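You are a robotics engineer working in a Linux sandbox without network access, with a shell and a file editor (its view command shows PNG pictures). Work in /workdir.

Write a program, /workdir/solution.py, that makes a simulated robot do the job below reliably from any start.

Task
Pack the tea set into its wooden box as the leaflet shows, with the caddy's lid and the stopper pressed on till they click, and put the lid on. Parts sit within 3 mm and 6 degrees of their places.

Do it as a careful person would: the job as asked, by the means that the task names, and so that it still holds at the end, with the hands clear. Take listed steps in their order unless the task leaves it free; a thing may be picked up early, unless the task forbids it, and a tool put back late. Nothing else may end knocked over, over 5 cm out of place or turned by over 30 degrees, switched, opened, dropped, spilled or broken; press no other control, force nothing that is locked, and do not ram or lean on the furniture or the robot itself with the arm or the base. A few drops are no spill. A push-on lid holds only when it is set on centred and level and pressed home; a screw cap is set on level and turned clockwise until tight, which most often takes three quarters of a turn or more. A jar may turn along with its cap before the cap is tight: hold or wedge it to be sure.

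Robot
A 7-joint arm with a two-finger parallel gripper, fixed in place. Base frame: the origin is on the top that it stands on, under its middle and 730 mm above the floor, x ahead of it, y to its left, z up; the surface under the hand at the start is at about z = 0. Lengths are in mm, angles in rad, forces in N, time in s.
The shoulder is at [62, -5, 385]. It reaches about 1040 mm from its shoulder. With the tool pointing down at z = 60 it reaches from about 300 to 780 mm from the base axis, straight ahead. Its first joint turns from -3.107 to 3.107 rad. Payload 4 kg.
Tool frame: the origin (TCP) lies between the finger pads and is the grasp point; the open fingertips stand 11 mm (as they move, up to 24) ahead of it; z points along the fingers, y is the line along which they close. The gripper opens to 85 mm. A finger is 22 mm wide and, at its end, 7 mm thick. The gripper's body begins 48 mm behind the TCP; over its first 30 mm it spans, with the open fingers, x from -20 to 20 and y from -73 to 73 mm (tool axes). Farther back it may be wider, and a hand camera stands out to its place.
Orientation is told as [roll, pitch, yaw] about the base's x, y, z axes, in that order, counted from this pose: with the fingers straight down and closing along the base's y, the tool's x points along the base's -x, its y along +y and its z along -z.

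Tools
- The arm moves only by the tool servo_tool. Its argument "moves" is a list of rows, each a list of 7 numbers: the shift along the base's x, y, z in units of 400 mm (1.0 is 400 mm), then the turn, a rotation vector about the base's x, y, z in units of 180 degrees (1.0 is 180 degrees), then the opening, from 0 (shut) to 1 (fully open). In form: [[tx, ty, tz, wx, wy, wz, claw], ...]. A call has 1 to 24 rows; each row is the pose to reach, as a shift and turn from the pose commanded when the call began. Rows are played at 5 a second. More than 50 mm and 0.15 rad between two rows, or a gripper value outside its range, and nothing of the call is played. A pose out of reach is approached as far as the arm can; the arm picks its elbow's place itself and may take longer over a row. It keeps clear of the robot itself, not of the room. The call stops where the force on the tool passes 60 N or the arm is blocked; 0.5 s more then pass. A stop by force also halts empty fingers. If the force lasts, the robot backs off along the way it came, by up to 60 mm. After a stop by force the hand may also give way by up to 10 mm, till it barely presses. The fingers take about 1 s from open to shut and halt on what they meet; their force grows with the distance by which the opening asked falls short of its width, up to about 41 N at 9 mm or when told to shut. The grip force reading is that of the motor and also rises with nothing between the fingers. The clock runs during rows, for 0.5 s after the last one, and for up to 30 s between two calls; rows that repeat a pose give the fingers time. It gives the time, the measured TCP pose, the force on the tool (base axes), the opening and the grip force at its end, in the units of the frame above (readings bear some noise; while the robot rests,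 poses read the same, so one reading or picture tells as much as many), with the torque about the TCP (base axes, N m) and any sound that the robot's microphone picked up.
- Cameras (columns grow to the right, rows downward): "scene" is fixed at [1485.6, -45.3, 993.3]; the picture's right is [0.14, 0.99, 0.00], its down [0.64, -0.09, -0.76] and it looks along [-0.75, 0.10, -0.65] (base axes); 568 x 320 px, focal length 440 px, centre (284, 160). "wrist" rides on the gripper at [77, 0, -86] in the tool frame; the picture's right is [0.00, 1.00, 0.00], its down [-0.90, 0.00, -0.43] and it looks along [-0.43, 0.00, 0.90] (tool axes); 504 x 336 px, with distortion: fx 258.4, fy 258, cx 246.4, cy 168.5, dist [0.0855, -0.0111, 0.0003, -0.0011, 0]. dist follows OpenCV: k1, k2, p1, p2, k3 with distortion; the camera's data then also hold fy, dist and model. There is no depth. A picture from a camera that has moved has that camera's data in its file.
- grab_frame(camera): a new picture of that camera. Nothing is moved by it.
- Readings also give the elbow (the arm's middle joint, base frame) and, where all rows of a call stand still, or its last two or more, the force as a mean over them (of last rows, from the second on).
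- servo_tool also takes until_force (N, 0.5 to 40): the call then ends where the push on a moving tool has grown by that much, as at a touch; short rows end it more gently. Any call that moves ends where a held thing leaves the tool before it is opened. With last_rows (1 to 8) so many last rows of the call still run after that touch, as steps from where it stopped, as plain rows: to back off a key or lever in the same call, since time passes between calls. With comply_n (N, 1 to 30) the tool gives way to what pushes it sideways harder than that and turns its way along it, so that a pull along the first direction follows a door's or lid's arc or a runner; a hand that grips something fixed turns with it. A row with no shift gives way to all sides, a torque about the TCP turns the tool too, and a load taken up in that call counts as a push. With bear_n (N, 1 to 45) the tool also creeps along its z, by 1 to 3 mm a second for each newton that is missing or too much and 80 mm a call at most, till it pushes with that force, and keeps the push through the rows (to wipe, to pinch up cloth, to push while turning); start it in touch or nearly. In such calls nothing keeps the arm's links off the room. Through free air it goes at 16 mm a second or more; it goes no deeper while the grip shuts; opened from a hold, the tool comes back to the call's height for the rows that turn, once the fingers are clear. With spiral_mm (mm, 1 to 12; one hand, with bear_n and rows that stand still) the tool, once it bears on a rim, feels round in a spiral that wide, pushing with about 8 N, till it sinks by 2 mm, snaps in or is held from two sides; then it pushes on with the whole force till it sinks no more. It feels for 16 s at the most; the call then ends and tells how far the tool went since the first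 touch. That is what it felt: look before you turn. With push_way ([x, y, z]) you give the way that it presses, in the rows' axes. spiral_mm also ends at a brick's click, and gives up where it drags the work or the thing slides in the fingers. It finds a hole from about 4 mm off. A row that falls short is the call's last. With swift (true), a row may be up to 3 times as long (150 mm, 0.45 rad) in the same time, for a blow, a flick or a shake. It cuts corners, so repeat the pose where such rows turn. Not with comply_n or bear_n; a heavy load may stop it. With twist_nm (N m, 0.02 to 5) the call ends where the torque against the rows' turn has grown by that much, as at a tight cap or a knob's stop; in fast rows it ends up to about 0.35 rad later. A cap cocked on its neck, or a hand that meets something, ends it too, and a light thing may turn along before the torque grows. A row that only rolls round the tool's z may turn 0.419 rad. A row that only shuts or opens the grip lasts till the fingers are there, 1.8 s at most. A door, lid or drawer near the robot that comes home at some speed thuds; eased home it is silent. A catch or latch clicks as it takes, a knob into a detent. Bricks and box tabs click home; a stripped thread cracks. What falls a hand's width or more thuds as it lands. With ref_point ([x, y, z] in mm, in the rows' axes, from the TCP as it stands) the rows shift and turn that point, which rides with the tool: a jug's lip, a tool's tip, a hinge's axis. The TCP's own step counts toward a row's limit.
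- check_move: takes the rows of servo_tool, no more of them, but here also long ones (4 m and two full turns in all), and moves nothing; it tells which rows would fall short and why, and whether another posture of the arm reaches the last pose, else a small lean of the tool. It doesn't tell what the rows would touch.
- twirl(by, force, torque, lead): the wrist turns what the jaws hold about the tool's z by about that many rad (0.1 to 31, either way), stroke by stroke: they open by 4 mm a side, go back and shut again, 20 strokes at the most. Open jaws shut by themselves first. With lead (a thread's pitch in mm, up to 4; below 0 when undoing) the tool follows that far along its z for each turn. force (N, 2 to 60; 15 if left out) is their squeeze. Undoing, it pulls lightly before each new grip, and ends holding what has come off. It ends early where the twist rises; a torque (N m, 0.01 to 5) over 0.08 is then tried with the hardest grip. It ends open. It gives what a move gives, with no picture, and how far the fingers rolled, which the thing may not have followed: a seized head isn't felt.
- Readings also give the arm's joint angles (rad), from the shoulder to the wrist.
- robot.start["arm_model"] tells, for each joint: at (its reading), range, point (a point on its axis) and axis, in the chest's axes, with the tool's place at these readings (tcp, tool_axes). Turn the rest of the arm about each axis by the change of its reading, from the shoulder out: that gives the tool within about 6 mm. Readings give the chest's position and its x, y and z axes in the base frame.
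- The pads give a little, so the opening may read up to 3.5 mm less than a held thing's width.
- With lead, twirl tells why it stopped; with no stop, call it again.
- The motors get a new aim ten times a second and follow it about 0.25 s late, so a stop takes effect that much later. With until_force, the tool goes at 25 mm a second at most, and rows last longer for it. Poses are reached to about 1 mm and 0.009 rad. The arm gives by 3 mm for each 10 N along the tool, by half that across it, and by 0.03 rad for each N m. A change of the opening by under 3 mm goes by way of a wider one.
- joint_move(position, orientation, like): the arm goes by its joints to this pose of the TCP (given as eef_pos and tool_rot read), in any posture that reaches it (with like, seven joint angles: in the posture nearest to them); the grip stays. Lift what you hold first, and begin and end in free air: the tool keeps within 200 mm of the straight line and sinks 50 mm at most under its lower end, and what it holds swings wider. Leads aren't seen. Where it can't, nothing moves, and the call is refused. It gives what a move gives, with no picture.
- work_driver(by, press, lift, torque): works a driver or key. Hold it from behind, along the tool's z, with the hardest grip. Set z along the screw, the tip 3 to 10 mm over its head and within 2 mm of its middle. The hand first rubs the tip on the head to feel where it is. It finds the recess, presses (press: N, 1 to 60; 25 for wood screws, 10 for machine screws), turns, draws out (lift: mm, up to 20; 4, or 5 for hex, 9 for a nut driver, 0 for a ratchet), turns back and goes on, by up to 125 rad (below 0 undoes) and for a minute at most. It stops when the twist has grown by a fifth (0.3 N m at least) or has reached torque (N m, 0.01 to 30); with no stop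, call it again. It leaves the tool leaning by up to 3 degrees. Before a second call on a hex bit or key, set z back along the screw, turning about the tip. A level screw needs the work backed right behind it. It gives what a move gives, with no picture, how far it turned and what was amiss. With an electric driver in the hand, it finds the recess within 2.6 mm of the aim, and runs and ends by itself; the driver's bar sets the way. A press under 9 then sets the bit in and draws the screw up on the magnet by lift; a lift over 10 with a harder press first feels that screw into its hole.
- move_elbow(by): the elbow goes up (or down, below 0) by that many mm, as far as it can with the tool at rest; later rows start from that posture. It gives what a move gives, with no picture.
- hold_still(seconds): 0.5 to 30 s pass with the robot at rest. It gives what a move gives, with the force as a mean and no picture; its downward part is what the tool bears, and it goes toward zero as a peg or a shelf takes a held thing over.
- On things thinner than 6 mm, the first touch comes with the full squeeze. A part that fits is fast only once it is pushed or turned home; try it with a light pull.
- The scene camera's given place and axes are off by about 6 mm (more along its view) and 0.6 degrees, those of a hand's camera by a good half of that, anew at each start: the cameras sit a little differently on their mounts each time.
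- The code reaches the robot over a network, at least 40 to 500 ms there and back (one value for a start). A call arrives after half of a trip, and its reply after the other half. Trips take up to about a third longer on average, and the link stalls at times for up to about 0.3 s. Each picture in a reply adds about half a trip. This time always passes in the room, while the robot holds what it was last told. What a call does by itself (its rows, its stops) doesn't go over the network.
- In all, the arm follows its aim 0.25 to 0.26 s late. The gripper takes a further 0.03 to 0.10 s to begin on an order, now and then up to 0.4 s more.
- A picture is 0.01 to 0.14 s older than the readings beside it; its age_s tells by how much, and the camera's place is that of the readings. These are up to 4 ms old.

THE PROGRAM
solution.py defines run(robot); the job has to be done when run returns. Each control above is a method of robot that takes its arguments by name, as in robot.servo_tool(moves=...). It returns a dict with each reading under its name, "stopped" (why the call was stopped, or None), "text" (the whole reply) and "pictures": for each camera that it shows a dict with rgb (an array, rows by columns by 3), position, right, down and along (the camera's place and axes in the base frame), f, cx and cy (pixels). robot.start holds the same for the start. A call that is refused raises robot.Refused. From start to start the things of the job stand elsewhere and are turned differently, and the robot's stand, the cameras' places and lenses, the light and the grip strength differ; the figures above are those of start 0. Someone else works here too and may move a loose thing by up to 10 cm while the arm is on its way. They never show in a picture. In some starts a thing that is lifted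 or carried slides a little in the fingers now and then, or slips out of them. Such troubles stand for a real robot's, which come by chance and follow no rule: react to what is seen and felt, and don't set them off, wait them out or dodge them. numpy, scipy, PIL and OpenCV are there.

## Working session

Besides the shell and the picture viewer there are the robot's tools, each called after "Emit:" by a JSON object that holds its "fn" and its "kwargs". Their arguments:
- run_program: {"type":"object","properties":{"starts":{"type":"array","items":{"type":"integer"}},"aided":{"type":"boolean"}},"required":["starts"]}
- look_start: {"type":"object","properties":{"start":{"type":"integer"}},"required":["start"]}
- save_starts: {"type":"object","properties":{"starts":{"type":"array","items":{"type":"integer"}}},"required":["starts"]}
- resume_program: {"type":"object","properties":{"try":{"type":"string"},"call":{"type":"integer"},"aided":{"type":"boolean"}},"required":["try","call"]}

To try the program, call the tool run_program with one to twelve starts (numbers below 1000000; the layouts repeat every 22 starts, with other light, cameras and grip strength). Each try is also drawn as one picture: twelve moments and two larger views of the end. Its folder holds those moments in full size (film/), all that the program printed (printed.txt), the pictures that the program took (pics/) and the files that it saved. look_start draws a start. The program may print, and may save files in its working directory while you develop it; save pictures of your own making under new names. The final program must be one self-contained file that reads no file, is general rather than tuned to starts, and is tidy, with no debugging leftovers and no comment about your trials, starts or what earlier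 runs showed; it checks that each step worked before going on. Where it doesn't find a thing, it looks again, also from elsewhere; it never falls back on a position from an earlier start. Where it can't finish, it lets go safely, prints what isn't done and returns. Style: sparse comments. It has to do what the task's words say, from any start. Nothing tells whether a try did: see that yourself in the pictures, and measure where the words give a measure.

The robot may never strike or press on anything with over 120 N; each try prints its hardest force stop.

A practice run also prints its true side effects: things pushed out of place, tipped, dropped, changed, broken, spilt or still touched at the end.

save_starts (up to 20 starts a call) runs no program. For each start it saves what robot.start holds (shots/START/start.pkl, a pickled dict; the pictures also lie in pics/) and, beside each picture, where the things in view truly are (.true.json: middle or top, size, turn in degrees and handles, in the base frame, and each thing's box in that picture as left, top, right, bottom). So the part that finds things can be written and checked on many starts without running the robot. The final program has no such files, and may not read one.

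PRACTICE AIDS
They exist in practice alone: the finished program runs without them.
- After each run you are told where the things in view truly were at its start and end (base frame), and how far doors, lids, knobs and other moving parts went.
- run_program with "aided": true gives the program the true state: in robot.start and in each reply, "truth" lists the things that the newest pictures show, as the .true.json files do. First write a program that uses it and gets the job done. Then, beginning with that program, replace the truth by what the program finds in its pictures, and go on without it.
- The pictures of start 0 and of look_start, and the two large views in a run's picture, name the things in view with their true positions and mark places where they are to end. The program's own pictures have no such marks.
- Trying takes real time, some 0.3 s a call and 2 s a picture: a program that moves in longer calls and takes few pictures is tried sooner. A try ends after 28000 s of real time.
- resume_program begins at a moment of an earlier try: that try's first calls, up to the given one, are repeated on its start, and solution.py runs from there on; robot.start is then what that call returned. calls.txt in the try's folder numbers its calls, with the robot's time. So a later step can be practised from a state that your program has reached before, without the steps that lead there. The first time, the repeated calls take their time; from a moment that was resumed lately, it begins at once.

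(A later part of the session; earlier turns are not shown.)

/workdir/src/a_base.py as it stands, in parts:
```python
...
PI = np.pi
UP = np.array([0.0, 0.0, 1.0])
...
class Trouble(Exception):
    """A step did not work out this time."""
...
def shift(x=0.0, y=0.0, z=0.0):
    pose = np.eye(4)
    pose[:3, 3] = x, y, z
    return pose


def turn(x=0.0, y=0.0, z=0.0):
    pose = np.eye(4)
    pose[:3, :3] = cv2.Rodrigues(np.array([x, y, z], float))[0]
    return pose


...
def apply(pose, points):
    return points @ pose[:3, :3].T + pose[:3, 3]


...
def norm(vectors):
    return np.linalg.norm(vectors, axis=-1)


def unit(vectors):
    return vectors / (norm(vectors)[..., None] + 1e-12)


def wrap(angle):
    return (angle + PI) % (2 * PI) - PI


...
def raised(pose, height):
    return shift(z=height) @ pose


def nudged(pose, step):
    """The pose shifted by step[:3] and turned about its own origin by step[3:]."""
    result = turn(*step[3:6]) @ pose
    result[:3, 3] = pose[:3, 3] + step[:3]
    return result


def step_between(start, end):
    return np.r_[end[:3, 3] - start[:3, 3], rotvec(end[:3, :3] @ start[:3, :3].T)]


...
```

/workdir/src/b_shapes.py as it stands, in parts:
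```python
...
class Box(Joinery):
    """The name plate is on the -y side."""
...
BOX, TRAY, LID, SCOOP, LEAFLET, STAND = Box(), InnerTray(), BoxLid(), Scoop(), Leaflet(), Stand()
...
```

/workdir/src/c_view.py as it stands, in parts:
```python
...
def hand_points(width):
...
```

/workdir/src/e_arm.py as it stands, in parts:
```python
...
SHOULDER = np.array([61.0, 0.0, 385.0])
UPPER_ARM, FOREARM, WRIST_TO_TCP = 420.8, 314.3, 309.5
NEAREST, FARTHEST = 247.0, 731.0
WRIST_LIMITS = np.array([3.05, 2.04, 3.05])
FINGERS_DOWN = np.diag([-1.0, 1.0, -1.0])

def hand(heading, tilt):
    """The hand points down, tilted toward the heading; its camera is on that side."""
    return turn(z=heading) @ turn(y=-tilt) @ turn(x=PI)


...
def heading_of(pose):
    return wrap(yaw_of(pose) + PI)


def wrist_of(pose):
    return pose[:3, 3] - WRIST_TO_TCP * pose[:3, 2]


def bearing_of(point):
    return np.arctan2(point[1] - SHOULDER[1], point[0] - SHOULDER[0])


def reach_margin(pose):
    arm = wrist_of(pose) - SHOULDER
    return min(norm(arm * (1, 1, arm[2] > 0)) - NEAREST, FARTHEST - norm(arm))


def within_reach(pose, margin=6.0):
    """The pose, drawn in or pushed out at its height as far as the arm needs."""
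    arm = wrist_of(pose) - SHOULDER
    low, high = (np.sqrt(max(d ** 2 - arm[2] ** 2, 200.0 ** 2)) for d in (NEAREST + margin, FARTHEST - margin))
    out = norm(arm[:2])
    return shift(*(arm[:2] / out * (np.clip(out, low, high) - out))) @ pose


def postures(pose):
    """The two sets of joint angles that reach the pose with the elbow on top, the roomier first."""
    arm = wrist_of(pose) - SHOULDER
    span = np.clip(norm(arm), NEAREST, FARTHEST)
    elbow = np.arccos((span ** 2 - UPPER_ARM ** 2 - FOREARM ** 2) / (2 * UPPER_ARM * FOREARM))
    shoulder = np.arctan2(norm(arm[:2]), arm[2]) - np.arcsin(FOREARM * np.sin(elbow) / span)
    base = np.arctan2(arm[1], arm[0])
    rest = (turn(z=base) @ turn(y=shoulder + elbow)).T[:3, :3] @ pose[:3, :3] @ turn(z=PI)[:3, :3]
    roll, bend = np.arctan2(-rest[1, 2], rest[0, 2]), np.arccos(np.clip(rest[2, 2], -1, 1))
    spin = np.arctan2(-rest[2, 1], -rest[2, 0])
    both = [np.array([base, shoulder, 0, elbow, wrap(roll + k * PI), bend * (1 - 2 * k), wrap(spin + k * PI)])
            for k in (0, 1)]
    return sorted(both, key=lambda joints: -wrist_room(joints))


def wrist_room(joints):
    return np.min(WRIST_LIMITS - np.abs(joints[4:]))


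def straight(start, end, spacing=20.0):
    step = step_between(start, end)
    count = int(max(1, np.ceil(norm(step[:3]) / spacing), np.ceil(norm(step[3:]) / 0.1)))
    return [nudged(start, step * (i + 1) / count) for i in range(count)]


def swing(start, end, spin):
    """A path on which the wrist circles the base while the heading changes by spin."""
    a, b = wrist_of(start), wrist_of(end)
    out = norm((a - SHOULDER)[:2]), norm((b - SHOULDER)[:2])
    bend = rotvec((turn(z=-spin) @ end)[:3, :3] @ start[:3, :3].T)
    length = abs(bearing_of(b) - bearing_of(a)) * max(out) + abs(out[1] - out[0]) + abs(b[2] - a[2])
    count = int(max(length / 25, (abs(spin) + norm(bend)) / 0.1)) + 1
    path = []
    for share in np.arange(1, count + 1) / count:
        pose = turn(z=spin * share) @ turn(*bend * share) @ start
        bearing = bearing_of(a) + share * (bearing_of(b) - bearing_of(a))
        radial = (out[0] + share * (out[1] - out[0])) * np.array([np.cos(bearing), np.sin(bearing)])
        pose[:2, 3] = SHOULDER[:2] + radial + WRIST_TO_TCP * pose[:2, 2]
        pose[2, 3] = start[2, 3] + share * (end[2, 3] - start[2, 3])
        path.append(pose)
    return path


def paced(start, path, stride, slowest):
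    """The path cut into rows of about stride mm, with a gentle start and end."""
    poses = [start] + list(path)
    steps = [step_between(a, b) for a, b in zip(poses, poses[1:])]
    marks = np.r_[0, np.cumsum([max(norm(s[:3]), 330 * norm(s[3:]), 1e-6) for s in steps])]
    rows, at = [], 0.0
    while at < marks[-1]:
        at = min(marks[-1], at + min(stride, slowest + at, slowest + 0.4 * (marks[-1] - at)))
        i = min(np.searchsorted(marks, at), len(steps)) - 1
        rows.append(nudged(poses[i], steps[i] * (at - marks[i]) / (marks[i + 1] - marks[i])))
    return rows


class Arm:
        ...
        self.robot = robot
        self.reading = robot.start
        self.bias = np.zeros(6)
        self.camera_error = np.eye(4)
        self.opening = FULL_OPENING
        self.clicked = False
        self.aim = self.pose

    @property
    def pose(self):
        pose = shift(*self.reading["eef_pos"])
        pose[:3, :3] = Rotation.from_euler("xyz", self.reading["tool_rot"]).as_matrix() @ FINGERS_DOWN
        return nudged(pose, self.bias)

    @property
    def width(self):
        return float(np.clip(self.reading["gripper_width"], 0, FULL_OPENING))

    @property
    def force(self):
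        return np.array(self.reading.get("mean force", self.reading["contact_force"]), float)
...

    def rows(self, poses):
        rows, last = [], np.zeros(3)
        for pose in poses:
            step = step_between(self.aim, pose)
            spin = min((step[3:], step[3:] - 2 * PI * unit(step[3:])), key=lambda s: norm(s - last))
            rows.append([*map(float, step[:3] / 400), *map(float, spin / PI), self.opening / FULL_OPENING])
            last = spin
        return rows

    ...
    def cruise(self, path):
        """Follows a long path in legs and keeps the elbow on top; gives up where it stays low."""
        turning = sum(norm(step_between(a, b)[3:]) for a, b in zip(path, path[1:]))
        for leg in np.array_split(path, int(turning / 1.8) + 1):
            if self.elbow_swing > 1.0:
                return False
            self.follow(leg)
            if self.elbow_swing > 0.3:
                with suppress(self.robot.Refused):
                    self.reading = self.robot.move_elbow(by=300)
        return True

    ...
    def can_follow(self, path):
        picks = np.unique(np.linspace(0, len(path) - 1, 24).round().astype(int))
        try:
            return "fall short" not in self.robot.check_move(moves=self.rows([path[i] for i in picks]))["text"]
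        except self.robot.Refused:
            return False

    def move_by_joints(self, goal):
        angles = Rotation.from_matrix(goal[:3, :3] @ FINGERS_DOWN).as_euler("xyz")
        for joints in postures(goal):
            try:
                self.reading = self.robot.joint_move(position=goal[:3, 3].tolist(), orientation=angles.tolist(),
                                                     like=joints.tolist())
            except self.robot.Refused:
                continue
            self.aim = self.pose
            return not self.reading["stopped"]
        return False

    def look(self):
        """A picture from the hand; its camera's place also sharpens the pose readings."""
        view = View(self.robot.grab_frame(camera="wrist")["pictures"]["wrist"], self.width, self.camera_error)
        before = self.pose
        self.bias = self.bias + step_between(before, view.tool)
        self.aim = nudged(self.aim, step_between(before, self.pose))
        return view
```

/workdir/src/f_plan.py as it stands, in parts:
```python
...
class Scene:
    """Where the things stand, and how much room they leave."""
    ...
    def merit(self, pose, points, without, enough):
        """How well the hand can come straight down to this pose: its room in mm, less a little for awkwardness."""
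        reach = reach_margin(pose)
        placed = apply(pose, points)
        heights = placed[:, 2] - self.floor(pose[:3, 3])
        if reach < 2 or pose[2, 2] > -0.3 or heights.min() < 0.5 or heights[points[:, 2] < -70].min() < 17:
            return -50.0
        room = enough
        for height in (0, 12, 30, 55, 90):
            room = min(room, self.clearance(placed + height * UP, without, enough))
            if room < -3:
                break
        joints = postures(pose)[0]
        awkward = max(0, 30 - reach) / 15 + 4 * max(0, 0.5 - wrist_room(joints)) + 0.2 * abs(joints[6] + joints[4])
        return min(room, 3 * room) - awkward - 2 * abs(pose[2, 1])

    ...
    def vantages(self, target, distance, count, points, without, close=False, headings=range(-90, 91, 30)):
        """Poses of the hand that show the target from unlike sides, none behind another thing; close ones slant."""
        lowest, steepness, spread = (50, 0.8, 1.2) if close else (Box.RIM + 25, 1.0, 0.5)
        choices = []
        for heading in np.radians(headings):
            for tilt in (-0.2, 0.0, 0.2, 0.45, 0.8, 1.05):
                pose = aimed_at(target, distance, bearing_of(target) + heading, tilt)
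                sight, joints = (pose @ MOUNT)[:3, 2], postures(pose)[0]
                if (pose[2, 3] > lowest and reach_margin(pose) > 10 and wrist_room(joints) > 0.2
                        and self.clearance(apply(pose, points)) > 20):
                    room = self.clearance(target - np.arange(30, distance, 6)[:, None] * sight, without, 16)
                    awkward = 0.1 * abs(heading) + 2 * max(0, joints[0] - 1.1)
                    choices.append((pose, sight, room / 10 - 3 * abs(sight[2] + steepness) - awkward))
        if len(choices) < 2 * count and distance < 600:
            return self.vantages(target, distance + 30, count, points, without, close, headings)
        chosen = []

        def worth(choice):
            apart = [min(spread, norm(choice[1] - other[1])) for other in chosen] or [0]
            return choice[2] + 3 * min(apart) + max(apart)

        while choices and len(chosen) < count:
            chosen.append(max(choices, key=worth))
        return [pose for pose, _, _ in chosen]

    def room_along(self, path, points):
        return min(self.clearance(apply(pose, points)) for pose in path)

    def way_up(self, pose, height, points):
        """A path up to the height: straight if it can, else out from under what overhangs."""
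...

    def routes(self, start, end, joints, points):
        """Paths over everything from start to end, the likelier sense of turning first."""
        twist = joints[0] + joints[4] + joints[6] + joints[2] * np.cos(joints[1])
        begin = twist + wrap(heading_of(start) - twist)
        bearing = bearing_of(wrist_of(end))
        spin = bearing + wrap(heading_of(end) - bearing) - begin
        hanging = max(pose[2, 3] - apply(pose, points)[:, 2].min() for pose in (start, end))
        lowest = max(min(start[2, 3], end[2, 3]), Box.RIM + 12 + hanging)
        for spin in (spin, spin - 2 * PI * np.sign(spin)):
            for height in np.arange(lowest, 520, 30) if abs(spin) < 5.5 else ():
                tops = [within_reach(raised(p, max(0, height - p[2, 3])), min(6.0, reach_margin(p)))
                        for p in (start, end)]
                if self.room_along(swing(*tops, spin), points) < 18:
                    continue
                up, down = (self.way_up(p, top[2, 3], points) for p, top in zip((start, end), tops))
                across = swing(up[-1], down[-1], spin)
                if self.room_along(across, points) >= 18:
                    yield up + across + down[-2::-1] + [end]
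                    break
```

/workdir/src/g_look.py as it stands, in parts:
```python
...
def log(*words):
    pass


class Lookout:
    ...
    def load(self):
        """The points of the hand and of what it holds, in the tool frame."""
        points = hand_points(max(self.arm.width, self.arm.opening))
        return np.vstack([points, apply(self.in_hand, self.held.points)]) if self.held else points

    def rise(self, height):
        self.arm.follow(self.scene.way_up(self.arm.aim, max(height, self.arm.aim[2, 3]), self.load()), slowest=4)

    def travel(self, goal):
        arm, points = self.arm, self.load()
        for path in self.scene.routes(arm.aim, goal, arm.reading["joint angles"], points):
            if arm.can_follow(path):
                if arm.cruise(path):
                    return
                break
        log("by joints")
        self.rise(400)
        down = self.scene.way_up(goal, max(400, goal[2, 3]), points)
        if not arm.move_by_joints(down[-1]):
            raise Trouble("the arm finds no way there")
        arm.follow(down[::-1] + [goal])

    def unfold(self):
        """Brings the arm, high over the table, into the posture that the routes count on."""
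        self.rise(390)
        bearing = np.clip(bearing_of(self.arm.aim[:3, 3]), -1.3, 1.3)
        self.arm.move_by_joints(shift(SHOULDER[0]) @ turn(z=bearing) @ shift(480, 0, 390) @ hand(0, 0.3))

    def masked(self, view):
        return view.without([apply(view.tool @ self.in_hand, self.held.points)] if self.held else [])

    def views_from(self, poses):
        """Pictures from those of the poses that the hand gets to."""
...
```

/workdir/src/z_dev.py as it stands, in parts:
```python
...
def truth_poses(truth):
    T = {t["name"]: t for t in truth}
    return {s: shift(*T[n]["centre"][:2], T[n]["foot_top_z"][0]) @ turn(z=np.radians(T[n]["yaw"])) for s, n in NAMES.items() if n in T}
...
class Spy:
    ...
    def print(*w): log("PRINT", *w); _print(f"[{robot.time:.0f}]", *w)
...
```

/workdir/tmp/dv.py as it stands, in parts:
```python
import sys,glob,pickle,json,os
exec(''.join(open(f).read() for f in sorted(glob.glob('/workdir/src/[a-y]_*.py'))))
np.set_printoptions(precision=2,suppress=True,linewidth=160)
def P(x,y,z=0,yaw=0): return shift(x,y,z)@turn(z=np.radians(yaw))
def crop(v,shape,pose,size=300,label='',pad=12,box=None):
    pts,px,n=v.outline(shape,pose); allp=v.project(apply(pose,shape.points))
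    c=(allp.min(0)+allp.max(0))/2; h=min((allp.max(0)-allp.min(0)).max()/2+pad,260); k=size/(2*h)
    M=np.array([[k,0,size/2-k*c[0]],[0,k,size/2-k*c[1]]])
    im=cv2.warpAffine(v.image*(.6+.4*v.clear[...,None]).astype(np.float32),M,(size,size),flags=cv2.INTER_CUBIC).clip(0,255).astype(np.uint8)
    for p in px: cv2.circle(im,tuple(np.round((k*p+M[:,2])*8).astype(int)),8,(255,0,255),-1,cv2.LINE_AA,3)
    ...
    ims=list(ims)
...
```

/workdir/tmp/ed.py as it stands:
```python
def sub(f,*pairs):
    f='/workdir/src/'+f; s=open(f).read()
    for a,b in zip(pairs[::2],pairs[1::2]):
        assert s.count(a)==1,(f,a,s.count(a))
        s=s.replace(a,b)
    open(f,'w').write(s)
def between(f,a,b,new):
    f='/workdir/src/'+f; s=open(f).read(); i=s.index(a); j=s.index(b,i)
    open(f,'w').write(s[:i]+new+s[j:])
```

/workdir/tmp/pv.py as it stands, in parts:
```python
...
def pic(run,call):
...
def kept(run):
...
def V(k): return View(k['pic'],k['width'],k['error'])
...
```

```bash
cd /workdir; cat > tmp/ik1.py <<'E'
exec(open('/workdir/tmp/dv.py').read())
import pickle
LIM=np.array([3.054,2.199,3.054,2.53,3.054,2.042,3.054])
AX=np.array([(0,0,1),(0,1,0),(0,0,-1),(0,1,0),(0,0,-1),(0,1,0),(0,0,-1)],float)
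LEN=[0,UPPER_ARM,0,FOREARM,0,WRIST_TO_TCP,0]
def fk(q):
    p=shift(*SHOULDER); ax=[];pt=[]
    for a,l,x in zip(AX,LEN,q):
        ax.append(p[:3,:3]@a); pt.append(p[:3,3]); p=p@turn(*a*x)@shift(z=l)
    p=p@turn(z=PI); ax=np.array(ax); pt=np.array(pt)
    return p, np.c_[np.cross(ax,p[:3,3]-pt),ax].T, pt
def sim(q,rows,lam=0.02,W=np.ones(7),sub=3,scale=300.,null=None):
    q=q.copy(); out=[]
    prev=fk(q)[0]
    for r in rows:
        for g in straight(prev,r,1e9) if sub==1 else [nudged(prev,step_between(prev,r)*(i+1)/sub) for i in range(sub)]:
            for it in range(3):
                p,J,_=fk(q); e=step_between(p,g); S=np.array([1/scale]*3+[1]*3); J=J*S[:,None]; e=e*S
                w=W.copy()
                for k in range(3):
                    d=w*(J.T@np.linalg.solve((J*w)@J.T+lam**2*np.eye(6),e))
                    bad=(np.abs(q+d)>LIM)&(w>0)&(q*d>0)
                    if not bad.any(): break
                    w[bad]=0
                q=np.clip(q+d,-LIM,LIM)
                if null is not None and it==0:
                    n=np.linalg.svd(J)[2][-1]; q=q+n*(n@null(q))
        prev=r; out.append(q.copy())
    return np.array(out)
if __name__=='__main__':
  for lam in (0.01,0.05):
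    errs=[]
    for s in (2,3,4):
        D=pickle.load(open(f'/workdir/runs/021_start{s}/kept.pkl','rb'))
        for a,b in zip(D,D[1:]):
            if b[0]=='leg':
                q=sim(a[2],b[1],lam)[-1]
                errs.append(np.r_[np.abs(q-b[2]).max(),np.abs(b[2]-a[2]).max()])
                if lam==0.01 and errs[-1][0]>0.12: print(s,a[2],b[2],q-b[2])
    errs=np.array(errs); print(lam,len(errs),np.percentile(errs[:,0],[50,75,90,97,100]),np.percentile(errs[:,1],[50,90]))
  print([np.round(step_between(fk(d[2])[0],d[3]),2) for d in D[:60:12]])
E
python3 tmp/ik1.py 2>&1 | tail -50
```

```text
2 [ 0.58  0.16  0.26  1.94 -0.04  1.04 -1.68] [-0.15  0.24 -0.07  1.85  0.07  1.   -0.84] [ 0.33  0.01  0.4   0.01 -0.11  0.    0.11]
2 [-0.15  0.24 -0.07  1.85  0.07  1.   -0.84] [-1.44  0.53 -1.02  1.7   0.46  1.02  0.14] [ 0.61 -0.2   0.92  0.02 -0.52 -0.07  0.46]
2 [-0.35  0.32  0.24  1.93  0.67  0.72 -1.55] [-0.97  0.41 -0.29  1.75  0.52  0.59 -0.74] [ 0.14 -0.02  0.19  0.01 -0.14 -0.03  0.11]
3 [ 0.41  0.57  0.28  1.55  0.6   0.91 -1.62] [-0.53  0.44 -0.34  1.74  0.59  0.54 -0.74] [ 0.17 -0.03  0.23  0.01 -0.19 -0.04  0.16]
3 [-0.53  0.44 -0.34  1.74  0.59  0.54 -0.74] [-1.89  0.55 -1.35  1.94  0.38  0.79  0.55] [ 0.04 -0.14  0.16  0.03 -0.25 -0.04  0.23]
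3 [-0.68  0.14  0.2   2.07 -0.49  0.7   1.11] [ 0.31  0.14  0.92  2.12 -0.02  0.56 -0.27] [-0.47 -0.02 -0.55 -0.02  0.19  0.01 -0.21]
3 [ 0.31  0.14  0.92  2.12 -0.02  0.56 -0.27] [ 0.85  0.2   1.3   2.13  0.17  0.72 -1.03] [-0.09  0.01 -0.13 -0.02  0.02  0.01 -0.05]
3 [ 0.21  0.22  0.74  2.   -0.09  0.64 -0.23] [-0.42  0.31  0.26  1.8  -0.36  0.81  0.85] [ 0.1   0.02  0.13 -0.   -0.06  0.01  0.05]
3 [ 1.23  0.28  0.73  1.87 -0.04  1.07 -1.66] [ 1.34  0.21  0.63  1.93 -0.1   1.08 -2.42] [ 0.13  0.05  0.16 -0.02 -0.07  0.02  0.06]
3 [ 0.94  0.23  0.59  1.9   0.01  1.05 -1.58] [-0.06  0.25 -0.03  1.86  0.14  0.81 -0.51] [ 0.43  0.02  0.53  0.01 -0.2  -0.02  0.19]
3 [-0.06  0.25 -0.03  1.86  0.14  0.81 -0.51] [-1.07  0.37 -0.73  1.85  0.01  0.74  0.7 ] [ 0.34 -0.08  0.46  0.02 -0.27  0.02  0.25]
4 [ 0.31  0.23 -0.01  1.7   0.01  0.92 -0.01] [-0.38  0.19 -0.39  1.92 -0.36  0.79  1.09] [ 0.24 -0.02  0.28  0.01 -0.07  0.02  0.06]
4 [-0.38  0.19 -0.39  1.92 -0.36  0.79  1.09] [-1.08  0.22 -0.77  2.13 -0.49  0.99  2.01] [ 0.32 -0.06  0.38  0.02 -0.09  0.05  0.1 ]
4 [-1.08  0.22 -0.77  2.13 -0.49  0.99  2.01] [-0.56  0.28 -0.46  1.94 -0.39  0.73  1.25] [-0.12  0.01 -0.15  0.03  0.06 -0.03 -0.06]
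4 [-0.56  0.28 -0.46  1.94 -0.39  0.73  1.25] [ 0.33  0.4   0.3   1.68 -0.18  0.78  0.15] [-0.24 -0.01 -0.34 -0.    0.22 -0.02 -0.19]
4 [-0.56  0.34 -0.67  2.    0.1   0.31  0.23] [ 0.84  0.34  0.42  1.85  0.28  0.6  -0.87] [-0.3  -0.   -0.41 -0.01  0.24  0.06 -0.23]
4 [ 0.99  0.41  0.42  1.7   0.21  0.88 -1.18] [-0.35  0.4  -0.45  1.73  0.2   0.66 -0.02] [ 0.36 -0.04  0.49  0.02 -0.34 -0.01  0.29]
4 [-0.35  0.4  -0.45  1.73  0.2   0.66 -0.02] [-1.46  0.57 -1.1   1.79  0.16  0.92  1.13] [ 0.09 -0.13  0.21  0.02 -0.22 -0.    0.19]
0.01 301 [0.02 0.03 0.05 0.28 0.92] [0.48 0.88]
0.05 301 [0.02 0.03 0.05 0.28 0.92] [0.48 0.88]
[array([-1.76,  0.99, -0.58, -0.  ,  0.  , -0.  ]), array([ 7.04, -5.59, -4.33,  0.  , -0.  , -0.  ]), array([ 3.73, -0.91, -1.66, -0.  ,  0.  , -0.  ]), array([-0.63,  1.61, -0.2 , -0.  , -0.  ,  0.  ]), array([ 2.13,  3.82, -2.68, -0.  ,  0.  , -0.  ])]
```

```bash
cd /workdir; cat tmp/dv.py | head -30; cp -r src old/src_022; cat > tmp/e1.py <<'E'
exec(open('/workdir/tmp/ed.py').read())
sub('e_arm.py','''WRIST_LIMITS = np.array([3.05, 2.04, 3.05])
''','''JOINT_AXES = np.array([(0, 0, 1), (0, 1, 0), (0, 0, -1), (0, 1, 0), (0, 0, -1), (0, 1, 0), (0, 0, -1)], float)
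WRIST_LIMITS = np.array([3.05, 2.04, 3.05])
''','''def straight(start, end''','''def frames_at(joints):
    """The frame before each joint and, last, the tool's pose."""
    frames = [shift(*SHOULDER)]
    for axis, link, angle in zip(JOINT_AXES, (0, UPPER_ARM, 0, FOREARM, 0, WRIST_TO_TCP, 0), joints):
        frames.append(frames[-1] @ turn(*axis * angle) @ shift(z=link))
    return np.array(frames[:-1] + [frames[-1] @ turn(z=PI)])


def elbow_swing(joints):
    """How far the elbow has swung down sideways, about the line from the shoulder to the wrist."""
    elbow, wrist = frames_at(joints)[[2, 4], :3, 3] - SHOULDER
    out, top = (unit(way - unit(wrist) * (unit(wrist) @ way)) for way in (elbow, UP))
    return np.arccos(np.clip(out @ top, -1, 1))


def strain(joints):
    """0 for an easy posture; 1 or more where the wrist is at a limit or wound up, or the elbow is low."""
    return max(0, 1 - wrist_room(joints) / 0.3, (abs(joints[4]) - 1.7) / 0.9, (elbow_swing(joints) - 0.7) / 0.5)


def foresee(joints, path, lift):
    """The postures along a path. The arm takes the least joint steps; lift draws its elbow toward the top."""
    scale = np.array([300, 300, 300, 1, 1, 1])
    for pose in path:
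        for pull in (lift, 0):
            frames = frames_at(joints)
            axes = (frames[:7, :3, :3] @ JOINT_AXES[:, :, None])[..., 0]
            jacobian = (np.c_[np.cross(axes, frames[7, :3, 3] - frames[:7, :3, 3]), axes] / scale).T
            solver = jacobian.T @ np.linalg.inv(jacobian @ jacobian.T + 4e-4 * np.eye(6))
            upward = pull * np.sin(joints[1]) * -np.eye(7)[1]
            joints = joints + upward + solver @ (step_between(frames[7], pose) / scale - jacobian @ upward)
        yield joints


def stations(pose, twist):
    """The pose turned in line with the arm; then it and the pose itself moved to where the wrist turns freely.

    Each comes with its twist, the hand's heading counted from the arm's bearing.
    """
    wrist, bearing = wrist_of(pose), bearing_of(wrist_of(pose))
    tilt = np.arctan2(pose[2, 0], -pose[2, 2])
    free = np.array([SHOULDER[0] + 540 * np.cos(bearing), 540 * np.sin(bearing), max(590, pose[2, 3] + 290)])
    eased = np.clip(tilt, -0.5, 0.5)
    return [(shift(*place) @ hand(bearing + angle, slant) @ shift(z=WRIST_TO_TCP), angle)
            for place, angle, slant in ((wrist, 0, tilt), (free, 0, eased), (free, twist, eased))]


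def straight(start, end''')
between('e_arm.py','    @property\n    def elbow_swing','    def rows(','''    @property
    def joints(self):
        return np.array(self.reading["joint angles"], float)

''')
sub('e_arm.py','self.elbow_swing > 1.0','elbow_swing(self.joints) > 1.2','self.elbow_swing > 0.3','elbow_swing(self.joints) > 0.3')
E
python3 tmp/e1.py; python3 - <<'E'
exec(open('/workdir/tmp/dv.py').read())
p=hand(0.3,0.4); print(np.arctan2(p[2,0],-p[2,2]), heading_of(p))
E
```

```text
import sys,glob,pickle,json,os
exec(''.join(open(f).read() for f in sorted(glob.glob('/workdir/src/[a-y]_*.py'))))
np.set_printoptions(precision=2,suppress=True,linewidth=160)
def P(x,y,z=0,yaw=0): return shift(x,y,z)@turn(z=np.radians(yaw))
def crop(v,shape,pose,size=300,label='',pad=12,box=None):
    pts,px,n=v.outline(shape,pose); allp=v.project(apply(pose,shape.points))
    c=(allp.min(0)+allp.max(0))/2; h=min((allp.max(0)-allp.min(0)).max()/2+pad,260); k=size/(2*h)
    M=np.array([[k,0,size/2-k*c[0]],[0,k,size/2-k*c[1]]])
    im=cv2.warpAffine(v.image*(.6+.4*v.clear[...,None]).astype(np.float32),M,(size,size),flags=cv2.INTER_CUBIC).clip(0,255).astype(np.uint8)
    for p in px: cv2.circle(im,tuple(np.round((k*p+M[:,2])*8).astype(int)),8,(255,0,255),-1,cv2.LINE_AA,3)
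    cv2.putText(im,label,(3,14),0,.45,(255,255,0),1,cv2.LINE_AA); return im
def tile(ims,cols,f='/workdir/tmp/m.png'):
    ims=list(ims)
    while len(ims)%cols: ims.append(ims[0]*0)
    cv2.imwrite(f,np.vstack([np.hstack(ims[i:i+cols]) for i in range(0,len(ims),cols)])[...,::-1])
def desc(p): return f"{p[:3,3]} yaw {np.degrees(yaw_of(p)):.2f} axis {np.degrees(p[:2,2])}"
0.4 0.2999999999999998
```

```bash
cd /workdir; cat > tmp/e2.py <<'E'
exec(open('/workdir/tmp/ed.py').read())
sub('e_arm.py','''def reach_margin(pose):''','''def twist_of(pose):
    """The hand's heading, counted from the arm's bearing."""
    return wrap(heading_of(pose) - bearing_of(wrist_of(pose)))


def reach_margin(pose):''')
between('e_arm.py','def stations(','def straight(','''def stations(pose, twist):
    """The pose turned in line with the arm; then that and the pose itself moved to where the wrist turns freely.

    Each comes with its twist.
    """
    wrist = wrist_of(pose)
    bearing, tilt = bearing_of(wrist), np.arctan2(pose[2, 0], -pose[2, 2])
    free = np.array([SHOULDER[0] + 540 * np.cos(bearing), 540 * np.sin(bearing), max(590, pose[2, 3] + 290)])
    eased = np.clip(tilt, -0.5, 0.5)
    return [(shift(*place) @ hand(bearing + angle, slant) @ shift(z=WRIST_TO_TCP), angle)
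            for place, angle, slant in ((wrist, 0, tilt), (free, 0, eased), (free, twist, eased))]


''')
sub('e_arm.py','''def swing(start, end, spin):
    """A path on which the wrist circles the base while the heading changes by spin."""
    a, b = wrist_of(start), wrist_of(end)
''','''def swing(start, end, twist):
    """A path on which the wrist circles the base while the hand's twist changes by that much."""
    a, b = wrist_of(start), wrist_of(end)
    spin = twist + bearing_of(b) - bearing_of(a)
''','''def paced(''','''def crossing(start, end, twists, detour):
    """A swing from start to end; a detour tells at which ends the hand turns in line on its way by the stations."""
    stops = [(start, twists[0]), (end, twists[1])]
    if detour:
        out, back = (stations(*stop)[:2] if in_line else stations(*stop)[2:] for stop, in_line in zip(stops, detour))
        stops[1:1] = out + back[::-1]
    return [pose for (a, first), (b, last) in zip(stops, stops[1:]) for pose in swing(a, b, last - first)]


def paced(''')
s=open('/workdir/src/f_plan.py').read()
s=s[:s.index('    def routes(')]+'''    def routes(self, start, end, joints, points):
        """Paths over everything from start to end, the shortest first."""
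        first = joints[4] + joints[6] + wrap(twist_of(start) - joints[4] - joints[6])
        lasts = [last for last in twist_of(end) + 2 * PI * np.array([0, -1, 1]) if abs(last) < 3.9]
        hanging = max(pose[2, 3] - apply(pose, points)[:, 2].min() for pose in (start, end))
        lowest = max(min(start[2, 3], end[2, 3]), Box.RIM + 12 + hanging)
        for detour in (None, (False, False), (True, False), (False, True), (True, True)):
            for last in lasts:
                for height in np.arange(lowest, 520, 30):
                    tops = [within_reach(raised(p, max(0, height - p[2, 3])), min(6.0, reach_margin(p)))
                            for p in (start, end)]
                    if self.room_along(crossing(*tops, (first, last), detour), points) < 18:
                        continue
                    up, down = (self.way_up(p, top[2, 3], points) for p, top in zip((start, end), tops))
                    across = crossing(up[-1], down[-1], (first, last), detour)
                    if self.room_along(across, points) >= 18:
                        yield up + across + down[-2::-1] + [end]
                        break

    def easiest_route(self, start, end, joints, points):
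        """The route that strains the arm least beyond what its ends do, and by how much."""
        best, ends = (np.inf, None), (strain(joints), strain(postures(end)[0]))
        for path in self.routes(start, end, joints, points):
            strains = [[strain(posture) for posture in foresee(joints, path, lift)] for lift in (0.1, 1.0)]
            excess = np.max(strains - np.linspace(*ends, len(path)))
            if excess < best[0] - 0.15:
                best = excess, path
            if best[0] < 0.45:
                break
        return best


'''
open('/workdir/src/f_plan.py','w').write(s)
E
python3 tmp/e2.py
cat > tmp/ik2.py <<'E'
import sys,time
exec(open('/workdir/tmp/pv.py').read())
LIM=np.array([3.054,2.199,3.054,2.53,3.054,2.042,3.054])
S6=np.array([300,300,300,1,1,1])
def jac(q):
    F=frames_at(q); ax=(F[:7,:3,:3]@JOINT_AXES[:,:,None])[...,0]
    return F,(np.c_[np.cross(ax,F[7,:3,3]-F[:7,:3,3]),ax]/S6).T
def reach(q,g,n=3):
    for it in range(n):
        F,J=jac(q); e=step_between(F[7],g)/S6; w=np.ones(7)
        for k in range(3):
            d=w*(J.T@np.linalg.solve((J*w)@J.T+4e-4*np.eye(6),e))
            bad=(np.abs(q+d)>LIM)&(w>0)&(q*d>0)
            if not bad.any(): break
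            w[bad]=0
        q=np.clip(q+d,-LIM,LIM)
    return q
def lift(q):
    g=frames_at(q)[7]
    for _ in range(80):
        n=np.linalg.svd(jac(q)[1])[2][-1]; n=-n*np.sign(n[1]*q[1])
        r=q+0.06*n
        if (np.abs(r)>LIM).any(): break
        r=reach(r,g,2)
        if abs(r[1])>abs(q[1])-1e-3: break
        q=r
    return q
def follow(q,path,rng):
    low=1e9; drift=rng.choice([0,0,0,1,-1])*0.025
    prev=frames_at(q)[7]
    for g in path:
        n=np.linalg.svd(jac(q)[1])[2][-1]; n=n*np.sign(n[0])
        db=abs(bearing_of(wrist_of(g))-bearing_of(wrist_of(prev)))/0.05; prev=g
        q=reach(np.clip(q+drift*min(db,1)*n,-LIM,LIM),g); low=min(low,frames_at(q)[2,2,3]+0)
    return q,low,norm(step_between(frames_at(q)[7],path[-1])/S6)
def cruise(q,path,rng):
    turning=sum(norm(step_between(a,b)[3:]) for a,b in zip(path,path[1:])); low=1e9
    for leg in np.array_split(path,int(turning/1.8)+1):
        q,l,off=follow(q,leg,rng); low=min(low,l)
        if elbow_swing(q)>0.3: q=lift(q)
    return q,low,off
if __name__=='__main__':
  for s in sys.argv[1].split(','):
    K=kept(f'022_start{s}'); rng=np.random.default_rng(int(s)); seq=[]
    for k in K:
        t=V(k).tool
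        if not seq or norm(step_between(seq[-1][0],t)/S6)>0.02: seq.append((t,k))
    q=postures(seq[0][0])[0]; n=det=0; t0=time.time(); lows=[]; L=0
    for (a,ka),(b,kb) in zip(seq,seq[1:]):
        st=step_between(a,b)
        if norm(st[:2])<15 and norm(st[3:])<0.1:
            q,low,off=follow(q,straight(a,b),rng); continue
        sc=Scene()
        tp=truth_poses(list(kb['truth'].values()))
        for sh in (BOX,LEAFLET): 
            if sh in tp: sc.poses[sh]=tp[sh]
        pts=hand_points(50)
        ex,path=sc.easiest_route(a,b,q,pts); n+=1
        if path is None: print(s,'no path',kb['time']); q=postures(b)[0]; continue
        direct=next(sc.routes(a,b,q,pts)); det+=len(direct)!=len(path); L+=len(path)-len(direct)
        q0=q; q,low,off=cruise(q,path,rng); lows.append(low)
        if ex>0.8 or low<380 or off>0.03 or strain(q)>max(0.8,strain(postures(b)[0])+0.3):
            print(s,round(kb['time']),kb['tag'],kb['part'],'ex',round(ex,2),'len',len(direct),len(path),'low',round(low),'off',round(off,2),q0,q,postures(b)[0],round(strain(q),2))
            if strain(q)>1 or off>0.03: q=postures(b)[0]
    print('==',s,n,'moves',det,'detours',L,'extra poses; lowest',round(min(lows)),'cpu',round(time.time()-t0))
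E
(python3 tmp/ik2.py 20,8,10,1,3,5 > tmp/o0.txt 2>&1 &  python3 tmp/ik2.py 11,16,21,18,12,7 > tmp/o1.txt 2>&1; wait); cat tmp/o0.txt tmp/o1.txt | sed -e 's/  */ /g'
```

```text
20 408 track napkin tube ex 1.39 len 16 16 low 605 off 0.0 [-0.09 0.64 -0.44 1.99 -1.93 -0.27 2.01] [ 0.14 0.91 -0.16 1.18 -2.99 -1.07 3.05] [0.22 0.9 0. 1.18 0. 1.06 0. ] 1.44
20 577 hover gourd ex 0.0 len 43 43 low 395 off 0.32 [ 3.05 -0.93 2.14 1.73 0.91 1.02 0.24] [ 3.05 -1.14 1.96 1.6 1.17 1.51 -2.75] [ 0.73 0.92 0. 1.46 0.46 1.14 -2.51] 0.62
20 873 track whisk ex 0.17 len 24 24 low 651 off 0.0 [ 1.12 0.42 0.54 2.35 -0.79 0.31 0.81] [-0.24 0.75 -0.04 2.28 -1.08 0.83 2.99] [-0.21 0.75 0. 2.28 2.05 -0.85 -0.13] 0.81
20 898 track inner tray ex 0.0 len 23 23 low 625 off 0.13 [ 3.05 -0.41 2.39 1.89 0.35 0.97 -0.37] [-2.56 -0.57 2.61 2.15 -2.09 -0.03 2.75] [ 0.94 0.51 0. 2. -0.8 0.41 1.44] 0.44
20 1113 locate box lid ex 0.41 len 33 33 low 640 off 0.0 [ 1.14 0.22 0.16 2.45 -1.17 0.42 1.98] [ 0.31 0.92 0.14 2.04 -0.92 1.26 3.05] [ 0.21 0.92 0. 2.04 2.28 -1.17 -0.17] 0.99
== 20 154 moves 3 detours 69 extra poses; lowest 395 cpu 30
8 560 track caddy lid ex 0.23 len 25 25 low 701 off 0.0 [ 0.95 0.39 0.64 2.35 -0.75 0.36 0.77] [-0.39 0.72 0.14 2.29 -1.09 0.94 3.04] [-0.5 0.72 0. 2.29 2.09 -0.86 -0.16] 0.96
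8 1034 track inner tray ex 0.0 len 23 23 low 343 off 0.45 [ 3.04 -0.47 2.16 1.89 0.47 1.01 -0.49] [ 3.05 -0.71 1.97 2. 0.15 0.5 0.81] [ 1.05 0.56 0. 1.89 -0.75 0.44 1.36] 0
== 8 148 moves 6 detours 185 extra poses; lowest 343 cpu 32
10 1105 track scoop ex 0.01 len 32 77 low 606 off 0.0 [ 0.23 0.37 -0.54 2.3 0.64 1.32 -2.94] [-1.38 0.49 -0.19 2.31 2.49 0.14 -2.48] [-1.24 0.49 0. 2.31 0.05 -0.11 -0.05] 0.88
10 1105 track scoop ex 1.36 len 16 16 low 682 off 0.0 [-1.38 0.49 -0.19 2.31 2.49 0.14 -2.48] [-1.15 0.73 0.14 1.58 3.02 -0.84 -3.05] [-1.23 0.72 0. 1.58 0. 0.83 -0.01] 1.47
10 1203 track incense case ex 0.0 len 16 16 low 704 off 0.0 [ 2.18 -0.04 2.92 2.29 0.02 0.81 -0.03] [ 2.62 -0.52 3.02 2.44 2.91 0.28 -2.91] [-0.43 0.52 0. 2.44 -0.02 -0.27 0.01] 1.34
== 10 132 moves 8 detours 318 extra poses; lowest 385 cpu 28
1 1216 track box ex 0.0 len 26 26 low 630 off 0.0 [ 0.93 0.29 0.5 2.48 -0.65 0.24 0.67] [-0.57 0.71 -0.06 2.38 -0.99 0.79 3.04] [-0.52 0.71 0. 2.38 2.13 -0.83 -0.07] 0.98
1 1359 track box ex 0.11 len 24 24 low 684 off 0.0 [ 1.02 0.47 0.61 2.28 -0.82 0.38 0.83] [-0.06 0.78 0.32 2.23 -1.2 1.06 3.04] [-0.29 0.75 0. 2.23 2.04 -0.86 -0.21] 0.98
== 1 192 moves 0 detours 0 extra poses; lowest 480 cpu 31
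3 288 track box ex 0.31 len 26 85 low 468 off 0.0 [ 0.3 0.31 -0.15 2.45 0.27 0.19 -0.26] [-0.65 0.74 -0.04 2.34 -0.97 0.82 3.05] [-0.62 0.74 0. 2.34 2.15 -0.84 -0.07] 0.99
3 427 track box ex 0.04 len 26 26 low 570 off 0.0 [ 0.51 0.28 0.1 2.46 -0.17 0.2 0.18] [-0.65 0.71 -0.07 2.35 -0.96 0.81 3. ] [-0.6 0.71 0. 2.35 2.15 -0.85 -0.11] 0.83
3 427 track caddy lid ex 0.0 len 26 26 low 704 off 0.0 [ 0.9 0.33 0.58 2.46 -0.77 0.28 0.81] [-0.59 0.71 0.02 2.35 -1. 0.86 3.04] [-0.6 0.71 0. 2.35 2.15 -0.85 -0.11] 0.98
3 504 track box ex 1.13 len 27 27 low 738 off 0.0 [ 0.31 0.47 0.37 2.34 2.41 -0.81 -0.26] [ 0.72 0.34 0.13 2.37 3.04 -0.44 -3.02] [ 0.62 0.34 0. 2.37 -0. 0.44 0.02] 1.49
3 1052 track box ex 0.38 len 25 25 low 693 off 0.0 [ 1.25 0.36 0.5 2.45 -0.84 0.25 0.87] [-0.2 0.75 -0.07 2.33 -1.02 0.79 3.03] [-0.14 0.75 0. 2.33 2.09 -0.83 -0.08] 0.93
3 1052 track whisk ex 0.11 len 25 25 low 693 off 0.0 [ 1.19 0.35 0.43 2.45 -0.75 0.23 0.78] [-0.21 0.75 -0.09 2.33 -1.01 0.78 3.02] [-0.14 0.75 0. 2.33 2.09 -0.83 -0.08] 0.9
== 3 192 moves 11 detours 434 extra poses; lowest 447 cpu 39
== 5 132 moves 3 detours 76 extra poses; lowest 488 cpu 19
11 1198 locate box lid ex 0.17 len 32 32 low 640 off 0.0 [ 1.06 0.24 -0.05 2.41 -1.07 0.36 1.85] [ 0.46 0.92 0.2 2.03 -0.97 1.29 3.05] [ 0.32 0.91 0. 2.03 2.26 -1.17 -0.19] 1.01
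== 11 154 moves 6 detours 219 extra poses; lowest 528 cpu 30
16 816 track box ex 0.44 len 25 62 low 595 off 0.0 [ 0.43 0.34 -0.28 2.44 0.42 0.21 -0.42] [-0.37 0.74 -0.06 2.34 -1.02 0.79 3.03] [-0.33 0.74 0. 2.34 2.1 -0.83 -0.08] 0.94
16 1062 locate box lid ex 0.25 len 28 28 low 645 off 0.0 [ 0.93 0.32 -0.05 2.29 -0.75 0.66 2.18] [ 0.32 0.9 0.09 2.07 -0.85 1.21 3.05] [ 0.25 0.9 0. 2.07 2.33 -1.16 -0.14] 1.01
== 16 138 moves 8 detours 274 extra poses; lowest 499 cpu 32
21 511 stance stopper ex 0.0 len 38 59 low 337 off 0.0 [-0.01 1.25 0.09 1.67 0.02 -0.84 -0.1 ] [ 0.39 1.64 0.14 0.41 0.99 1.23 -1.94] [ 0.36 1.64 0. 0.41 1.13 1.26 -1.95] 0
21 511 stance stopper ex 0.0 len 35 35 low 368 off 0.0 [ 0.39 1.64 0.14 0.41 0.99 1.23 -1.94] [-0.1 1.15 -0.09 1.07 0.16 0.47 -0.11] [-0.06 1.15 0. 1.07 -0. 0.47 0. ] 0
21 584 track box ex 0.0 len 25 25 low 652 off 0.0 [ 0.72 0.31 0.47 2.46 -0.67 0.26 0.7 ] [-0.69 0.71 -0.05 2.35 -0.99 0.82 3.01] [-0.65 0.71 0. 2.35 2.13 -0.84 -0.11] 0.86
21 584 track stopper ex 0.03 len 25 25 low 704 off 0.0 [ 0.8 0.32 0.57 2.46 -0.77 0.28 0.81] [-0.67 0.71 -0.02 2.35 -1. 0.83 3.02] [-0.65 0.71 0. 2.35 2.13 -0.84 -0.11] 0.91
== 21 145 moves 4 detours 122 extra poses; lowest 337 cpu 22
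18 220 track bowl ex 0.09 len 25 25 low 696 off 0.0 [ 0.89 0.4 0.59 2.35 -0.76 0.34 0.77] [-0.47 0.74 0.08 2.28 -1.06 0.91 3.02] [-0.53 0.74 0. 2.28 2.11 -0.86 -0.16] 0.9
18 474 track box ex 0.05 len 27 68 low 719 off 0.0 [ 0.21 0.5 0.2 2.26 2.47 -0.8 -0.41] [ 0.74 0.39 0.17 2.27 3.01 -0.49 -3. ] [ 0.61 0.39 0. 2.27 0. 0.48 -0.01] 1.45
18 878 track whisk ex 0.2 len 24 24 low 692 off 0.0 [ 1.23 0.42 0.55 2.35 -0.82 0.32 0.84] [-0.05 0.75 0.07 2.27 -1.11 0.89 3.02] [-0.1 0.75 0. 2.27 2.06 -0.85 -0.15] 0.91
18 905 track inner tray ex 0.0 len 23 23 low 172 off 1.78 [ 3.05 -0.43 2.25 1.92 0.4 0.98 -0.41] [ 0.45 1.24 1.99 2.26 0.07 2.04 -2.09] [ 1.08 0.56 0. 1.87 -0.72 0.46 1.34] 1.78
== 18 139 moves 9 detours 284 extra poses; lowest 172 cpu 30
== 12 132 moves 8 detours 256 extra poses; lowest 493 cpu 26
== 7 113 moves 3 detours 91 extra poses; lowest 474 cpu 18
```

```bash
cd /workdir; cat > tmp/e3.py <<'E'
exec(open('/workdir/tmp/ed.py').read())
sub('e_arm.py','''    """The pose, drawn in or pushed out at its height as far as the arm needs."""
    arm = wrist_of(pose) - SHOULDER
    low, high = (np.sqrt(max(d ** 2 - arm[2] ** 2, 200.0 ** 2)) for d in (NEAREST + margin, FARTHEST - margin))
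''','''    """The pose, drawn in or pushed out at its height as far as the arm needs; the upper arm keeps leaning out."""
    arm = wrist_of(pose) - SHOULDER
    low, high = (np.sqrt(max(d ** 2 - arm[2] ** 2, 200.0 ** 2)) for d in (NEAREST + margin, FARTHEST - margin))
    low = max(low, 0.15 * UPPER_ARM + np.sqrt(max(0, FOREARM ** 2 - (UPPER_ARM - arm[2]) ** 2)))
''',
'with the elbow on top, the roomier first','with the elbow on top, the easier first',
'key=lambda joints: -wrist_room(joints))','key=lambda joints: (cramp(joints), abs(joints[4])))',
'''def frames_at(''','''def cramp(joints):
    """0 for an easy posture; 1 or more where a joint is at its limit or wound up."""
    return max(0, 1 - wrist_room(joints) / 0.3, (abs(joints[4]) - 1.7) / 0.9, abs(joints[2]) - 1.2)


def frames_at(''')
between('e_arm.py','def strain(','def foresee(','''def strain(joints):
    return max(cramp(joints), (elbow_swing(joints) - 0.7) / 0.5)


''')
sub('f_plan.py','''                if (pose[2, 3] > lowest and reach_margin(pose) > 10 and wrist_room(joints) > 0.2
''','''                if (pose[2, 3] > lowest and reach_margin(pose) > 10 and cramp(joints) < 0.2 and joints[1] > 0.2
''',
'''4 * max(0, 0.5 - wrist_room(joints)) + 0.2 * abs(joints[6] + joints[4])''',
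'''4 * max(0, 0.5 - wrist_room(joints), cramp(joints) / 2)
        awkward += 0.2 * abs(joints[6] + joints[4])''')
s=open('/workdir/src/f_plan.py').read().rstrip()+'''

    def joint_route(self, start, end, joints, points):
        """A path up, the postures that lead straight across by the joints, and a path down."""
        for height in np.arange(Box.RIM + 130, 520, 40):
            up, down = (self.way_up(pose, max(height, pose[2, 3]), points) for pose in (start, end))
            *_, first = foresee(joints, up, 0.0)
            *_, last = foresee(postures(end)[0], down, 1.0)
            line = np.linspace(first, last, int(np.abs(last - first).max() / 0.08) + 2)
            poses = [frames_at(posture)[7] for posture in line]
            if self.room_along(poses, points) >= 30 and min(apply(pose, points)[:, 2].min() for pose in poses) > 100:
                return up, line, down[::-1] + [end]
        raise Trouble("the arm finds no way there")


'''
open('/workdir/src/f_plan.py','w').write(s)
between('e_arm.py','    def move_by_joints','    def look(','''    def move_by_joints(self, line):
        """Goes along a line of postures, in pieces so short that the tool strays little."""
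        for piece in np.array_split(line, len(line) // 10 + 1):
            goal = frames_at(piece[-1])[7]
            angles = Rotation.from_matrix(goal[:3, :3] @ FINGERS_DOWN).as_euler("xyz")
            try:
                self.reading = self.robot.joint_move(position=goal[:3, 3].tolist(), orientation=angles.tolist(),
                                                     like=piece[-1].tolist())
            except self.robot.Refused as refusal:
                log("      REFUSED", str(refusal)[:200], self.joints, piece[-1])
                continue
            log("      joints", self.joints, piece[-1])
            self.aim = self.pose
            if self.reading["stopped"]:
                raise Trouble(f"a move was cut short ({self.reading['stopped']})")
        if norm(step_between(self.aim, goal)[:3]) > 20:
            raise Trouble("the arm finds no way there")

''')
between('g_look.py','    def travel(','    def masked(','''    def travel(self, goal):
        arm = self.arm
        excess, path = self.scene.easiest_route(arm.aim, goal, arm.joints, self.load())
        log("route", excess, len(path or ()), arm.joints, postures(goal)[0])
        if excess < (1.1 if self.held else 0.8) and arm.can_follow(path) and arm.cruise(path):
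            if self.held or strain(arm.joints) < strain(postures(goal)[0]) + 0.8:
                return
        self.travel_by_joints(goal)

    def travel_by_joints(self, goal):
        """Slower than a route, but it ends in the easiest posture, whatever the arm's is now."""
        log("by joints", self.arm.joints)
        up, line, down = self.scene.joint_route(self.arm.aim, goal, self.arm.joints, self.load())
        self.arm.follow(up, slowest=4)
        self.arm.move_by_joints(line)
        self.arm.follow(down)

    def unfold(self):
        """Brings the arm, high over the table, into the posture that the routes count on."""
        self.rise(390)
        bearing = np.clip(bearing_of(self.arm.aim[:3, 3]), -1.3, 1.3)
        self.travel_by_joints(shift(SHOULDER[0]) @ turn(z=bearing) @ shift(500, 0, 390) @ hand(0, 0.3))

''')
E
python3 tmp/e3.py
python3 - <<'E'
s=open('/workdir/tmp/ik2.py').read()
s=s[:s.index("if __name__")]+'''
if __name__=='__main__':
  for s in sys.argv[1].split(','):
    K=kept(f'022_start{s}'); rng=np.random.default_rng(int(s)); seq=[]
    for k in K:
        t=V(k).tool
        if k['tag'] in('track','locate','stance') and (cramp(postures(t)[0])>0.2 or postures(t)[0][1]<0.2): continue
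        if not seq or norm(step_between(seq[-1][0],t)/S6)>0.02: seq.append((t,k))
    q=postures(seq[0][0])[0]; n=det=0; t0=time.time(); lows=[]; L=0
    for (a,ka),(b,kb) in zip(seq,seq[1:]):
        st=step_between(a,b)
        if norm(st[:2])<15 and norm(st[3:])<0.1:
            q,low,off=follow(q,straight(a,b),rng); continue
        sc=Scene(); held=ka['tag'] in ('hand','gripped') and kb['tag']=='hand'
        tp=truth_poses(list(kb['truth'].values()))
        for sh in (BOX,LEAFLET): 
            if sh in tp: sc.poses[sh]=tp[sh]
        pts=hand_points(50); q0=q
        ex,path=sc.easiest_route(a,b,q,pts); n+=1; ok=False; low=off=0
        if ex<(1.1 if held else 0.8):
            direct=next(sc.routes(a,b,q,pts)); det+=len(direct)!=len(path); L+=len(path)-len(direct)
            q,low,off=cruise(q,path,rng); lows.append(low)
            ok=off<0.03 and (held or strain(q)<strain(postures(b)[0])+0.8)
        if not ok or low<380 or strain(q)>0.7:
            print(s,round(kb['time']),'HELD' if held else '',kb['tag'],kb['part'],'ex',round(ex,2),'low',round(low),'off',round(off,2),q0,q,postures(b)[0],round(strain(q),2))
        if not ok:
            try:
                up,line,down=sc.joint_route(a if ex>=0.8 else b,b,q,pts)
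                q,low,off=follow(line[-1],down,rng); print('    joints: z',round(up[-1][2,3]),len(line),q,round(strain(q),2),round(off,2))
            except Trouble: print('    NO WAY'); q=postures(b)[0]
    print('==',s,n,'moves',det,'detours',L,'extra poses; lowest',round(min(lows)),'cpu',round(time.time()-t0))
'''
open('/workdir/tmp/ik2.py','w').write(s)
E
(python3 tmp/ik2.py 20,8,10,1,3,5 > tmp/o0.txt 2>&1 &  python3 tmp/ik2.py 11,16,21,18,12,7 > tmp/o1.txt 2>&1; wait); cat tmp/o0.txt tmp/o1.txt | sed -e 's/  */ /g'
```

```text
== 20 123 moves 3 detours 67 extra poses; lowest 510 cpu 22
== 8 117 moves 7 detours 199 extra poses; lowest 466 cpu 28
== 10 96 moves 10 detours 300 extra poses; lowest 521 cpu 24
1 1286 track box ex 2.92 low 0 off 0 [-0.6 1.15 -0.93 2.31 -1.41 -0.22 3.05] [-0.6 1.15 -0.93 2.31 -1.41 -0.22 3.05] [ 0.56 0.45 0. 2.29 -0.01 0.21 0.01] 0.99
 joints: z 264 49 [ 0.56 0.45 0. 2.29 -0.01 0.21 0.01] 0 0.0
== 1 140 moves 1 detours 21 extra poses; lowest 479 cpu 25
== 3 149 moves 9 detours 297 extra poses; lowest 447 cpu 33
== 5 116 moves 5 detours 124 extra poses; lowest 485 cpu 19
== 11 129 moves 4 detours 144 extra poses; lowest 508 cpu 23
== 16 111 moves 7 detours 185 extra poses; lowest 502 cpu 22
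21 511 stance stopper ex 0.0 low 348 off 0.0 [ 0.09 1.27 0.24 1.67 0.05 -0.84 -0.27] [ 0.39 1.64 0.13 0.41 1. 1.23 -1.94] [ 0.36 1.64 0. 0.41 1.13 1.26 -1.95] 0
21 511 stance stopper ex 0.0 low 368 off 0.0 [ 0.39 1.64 0.13 0.41 1. 1.23 -1.94] [-0.1 1.15 -0.09 1.07 0.16 0.47 -0.11] [-0.06 1.15 0. 1.07 -0. 0.47 0. ] 0
== 21 126 moves 4 detours 122 extra poses; lowest 348 cpu 20
== 18 111 moves 6 detours 176 extra poses; lowest 470 cpu 23
== 12 112 moves 7 detours 210 extra poses; lowest 544 cpu 20
== 7 89 moves 3 detours 91 extra poses; lowest 473 cpu 16
```

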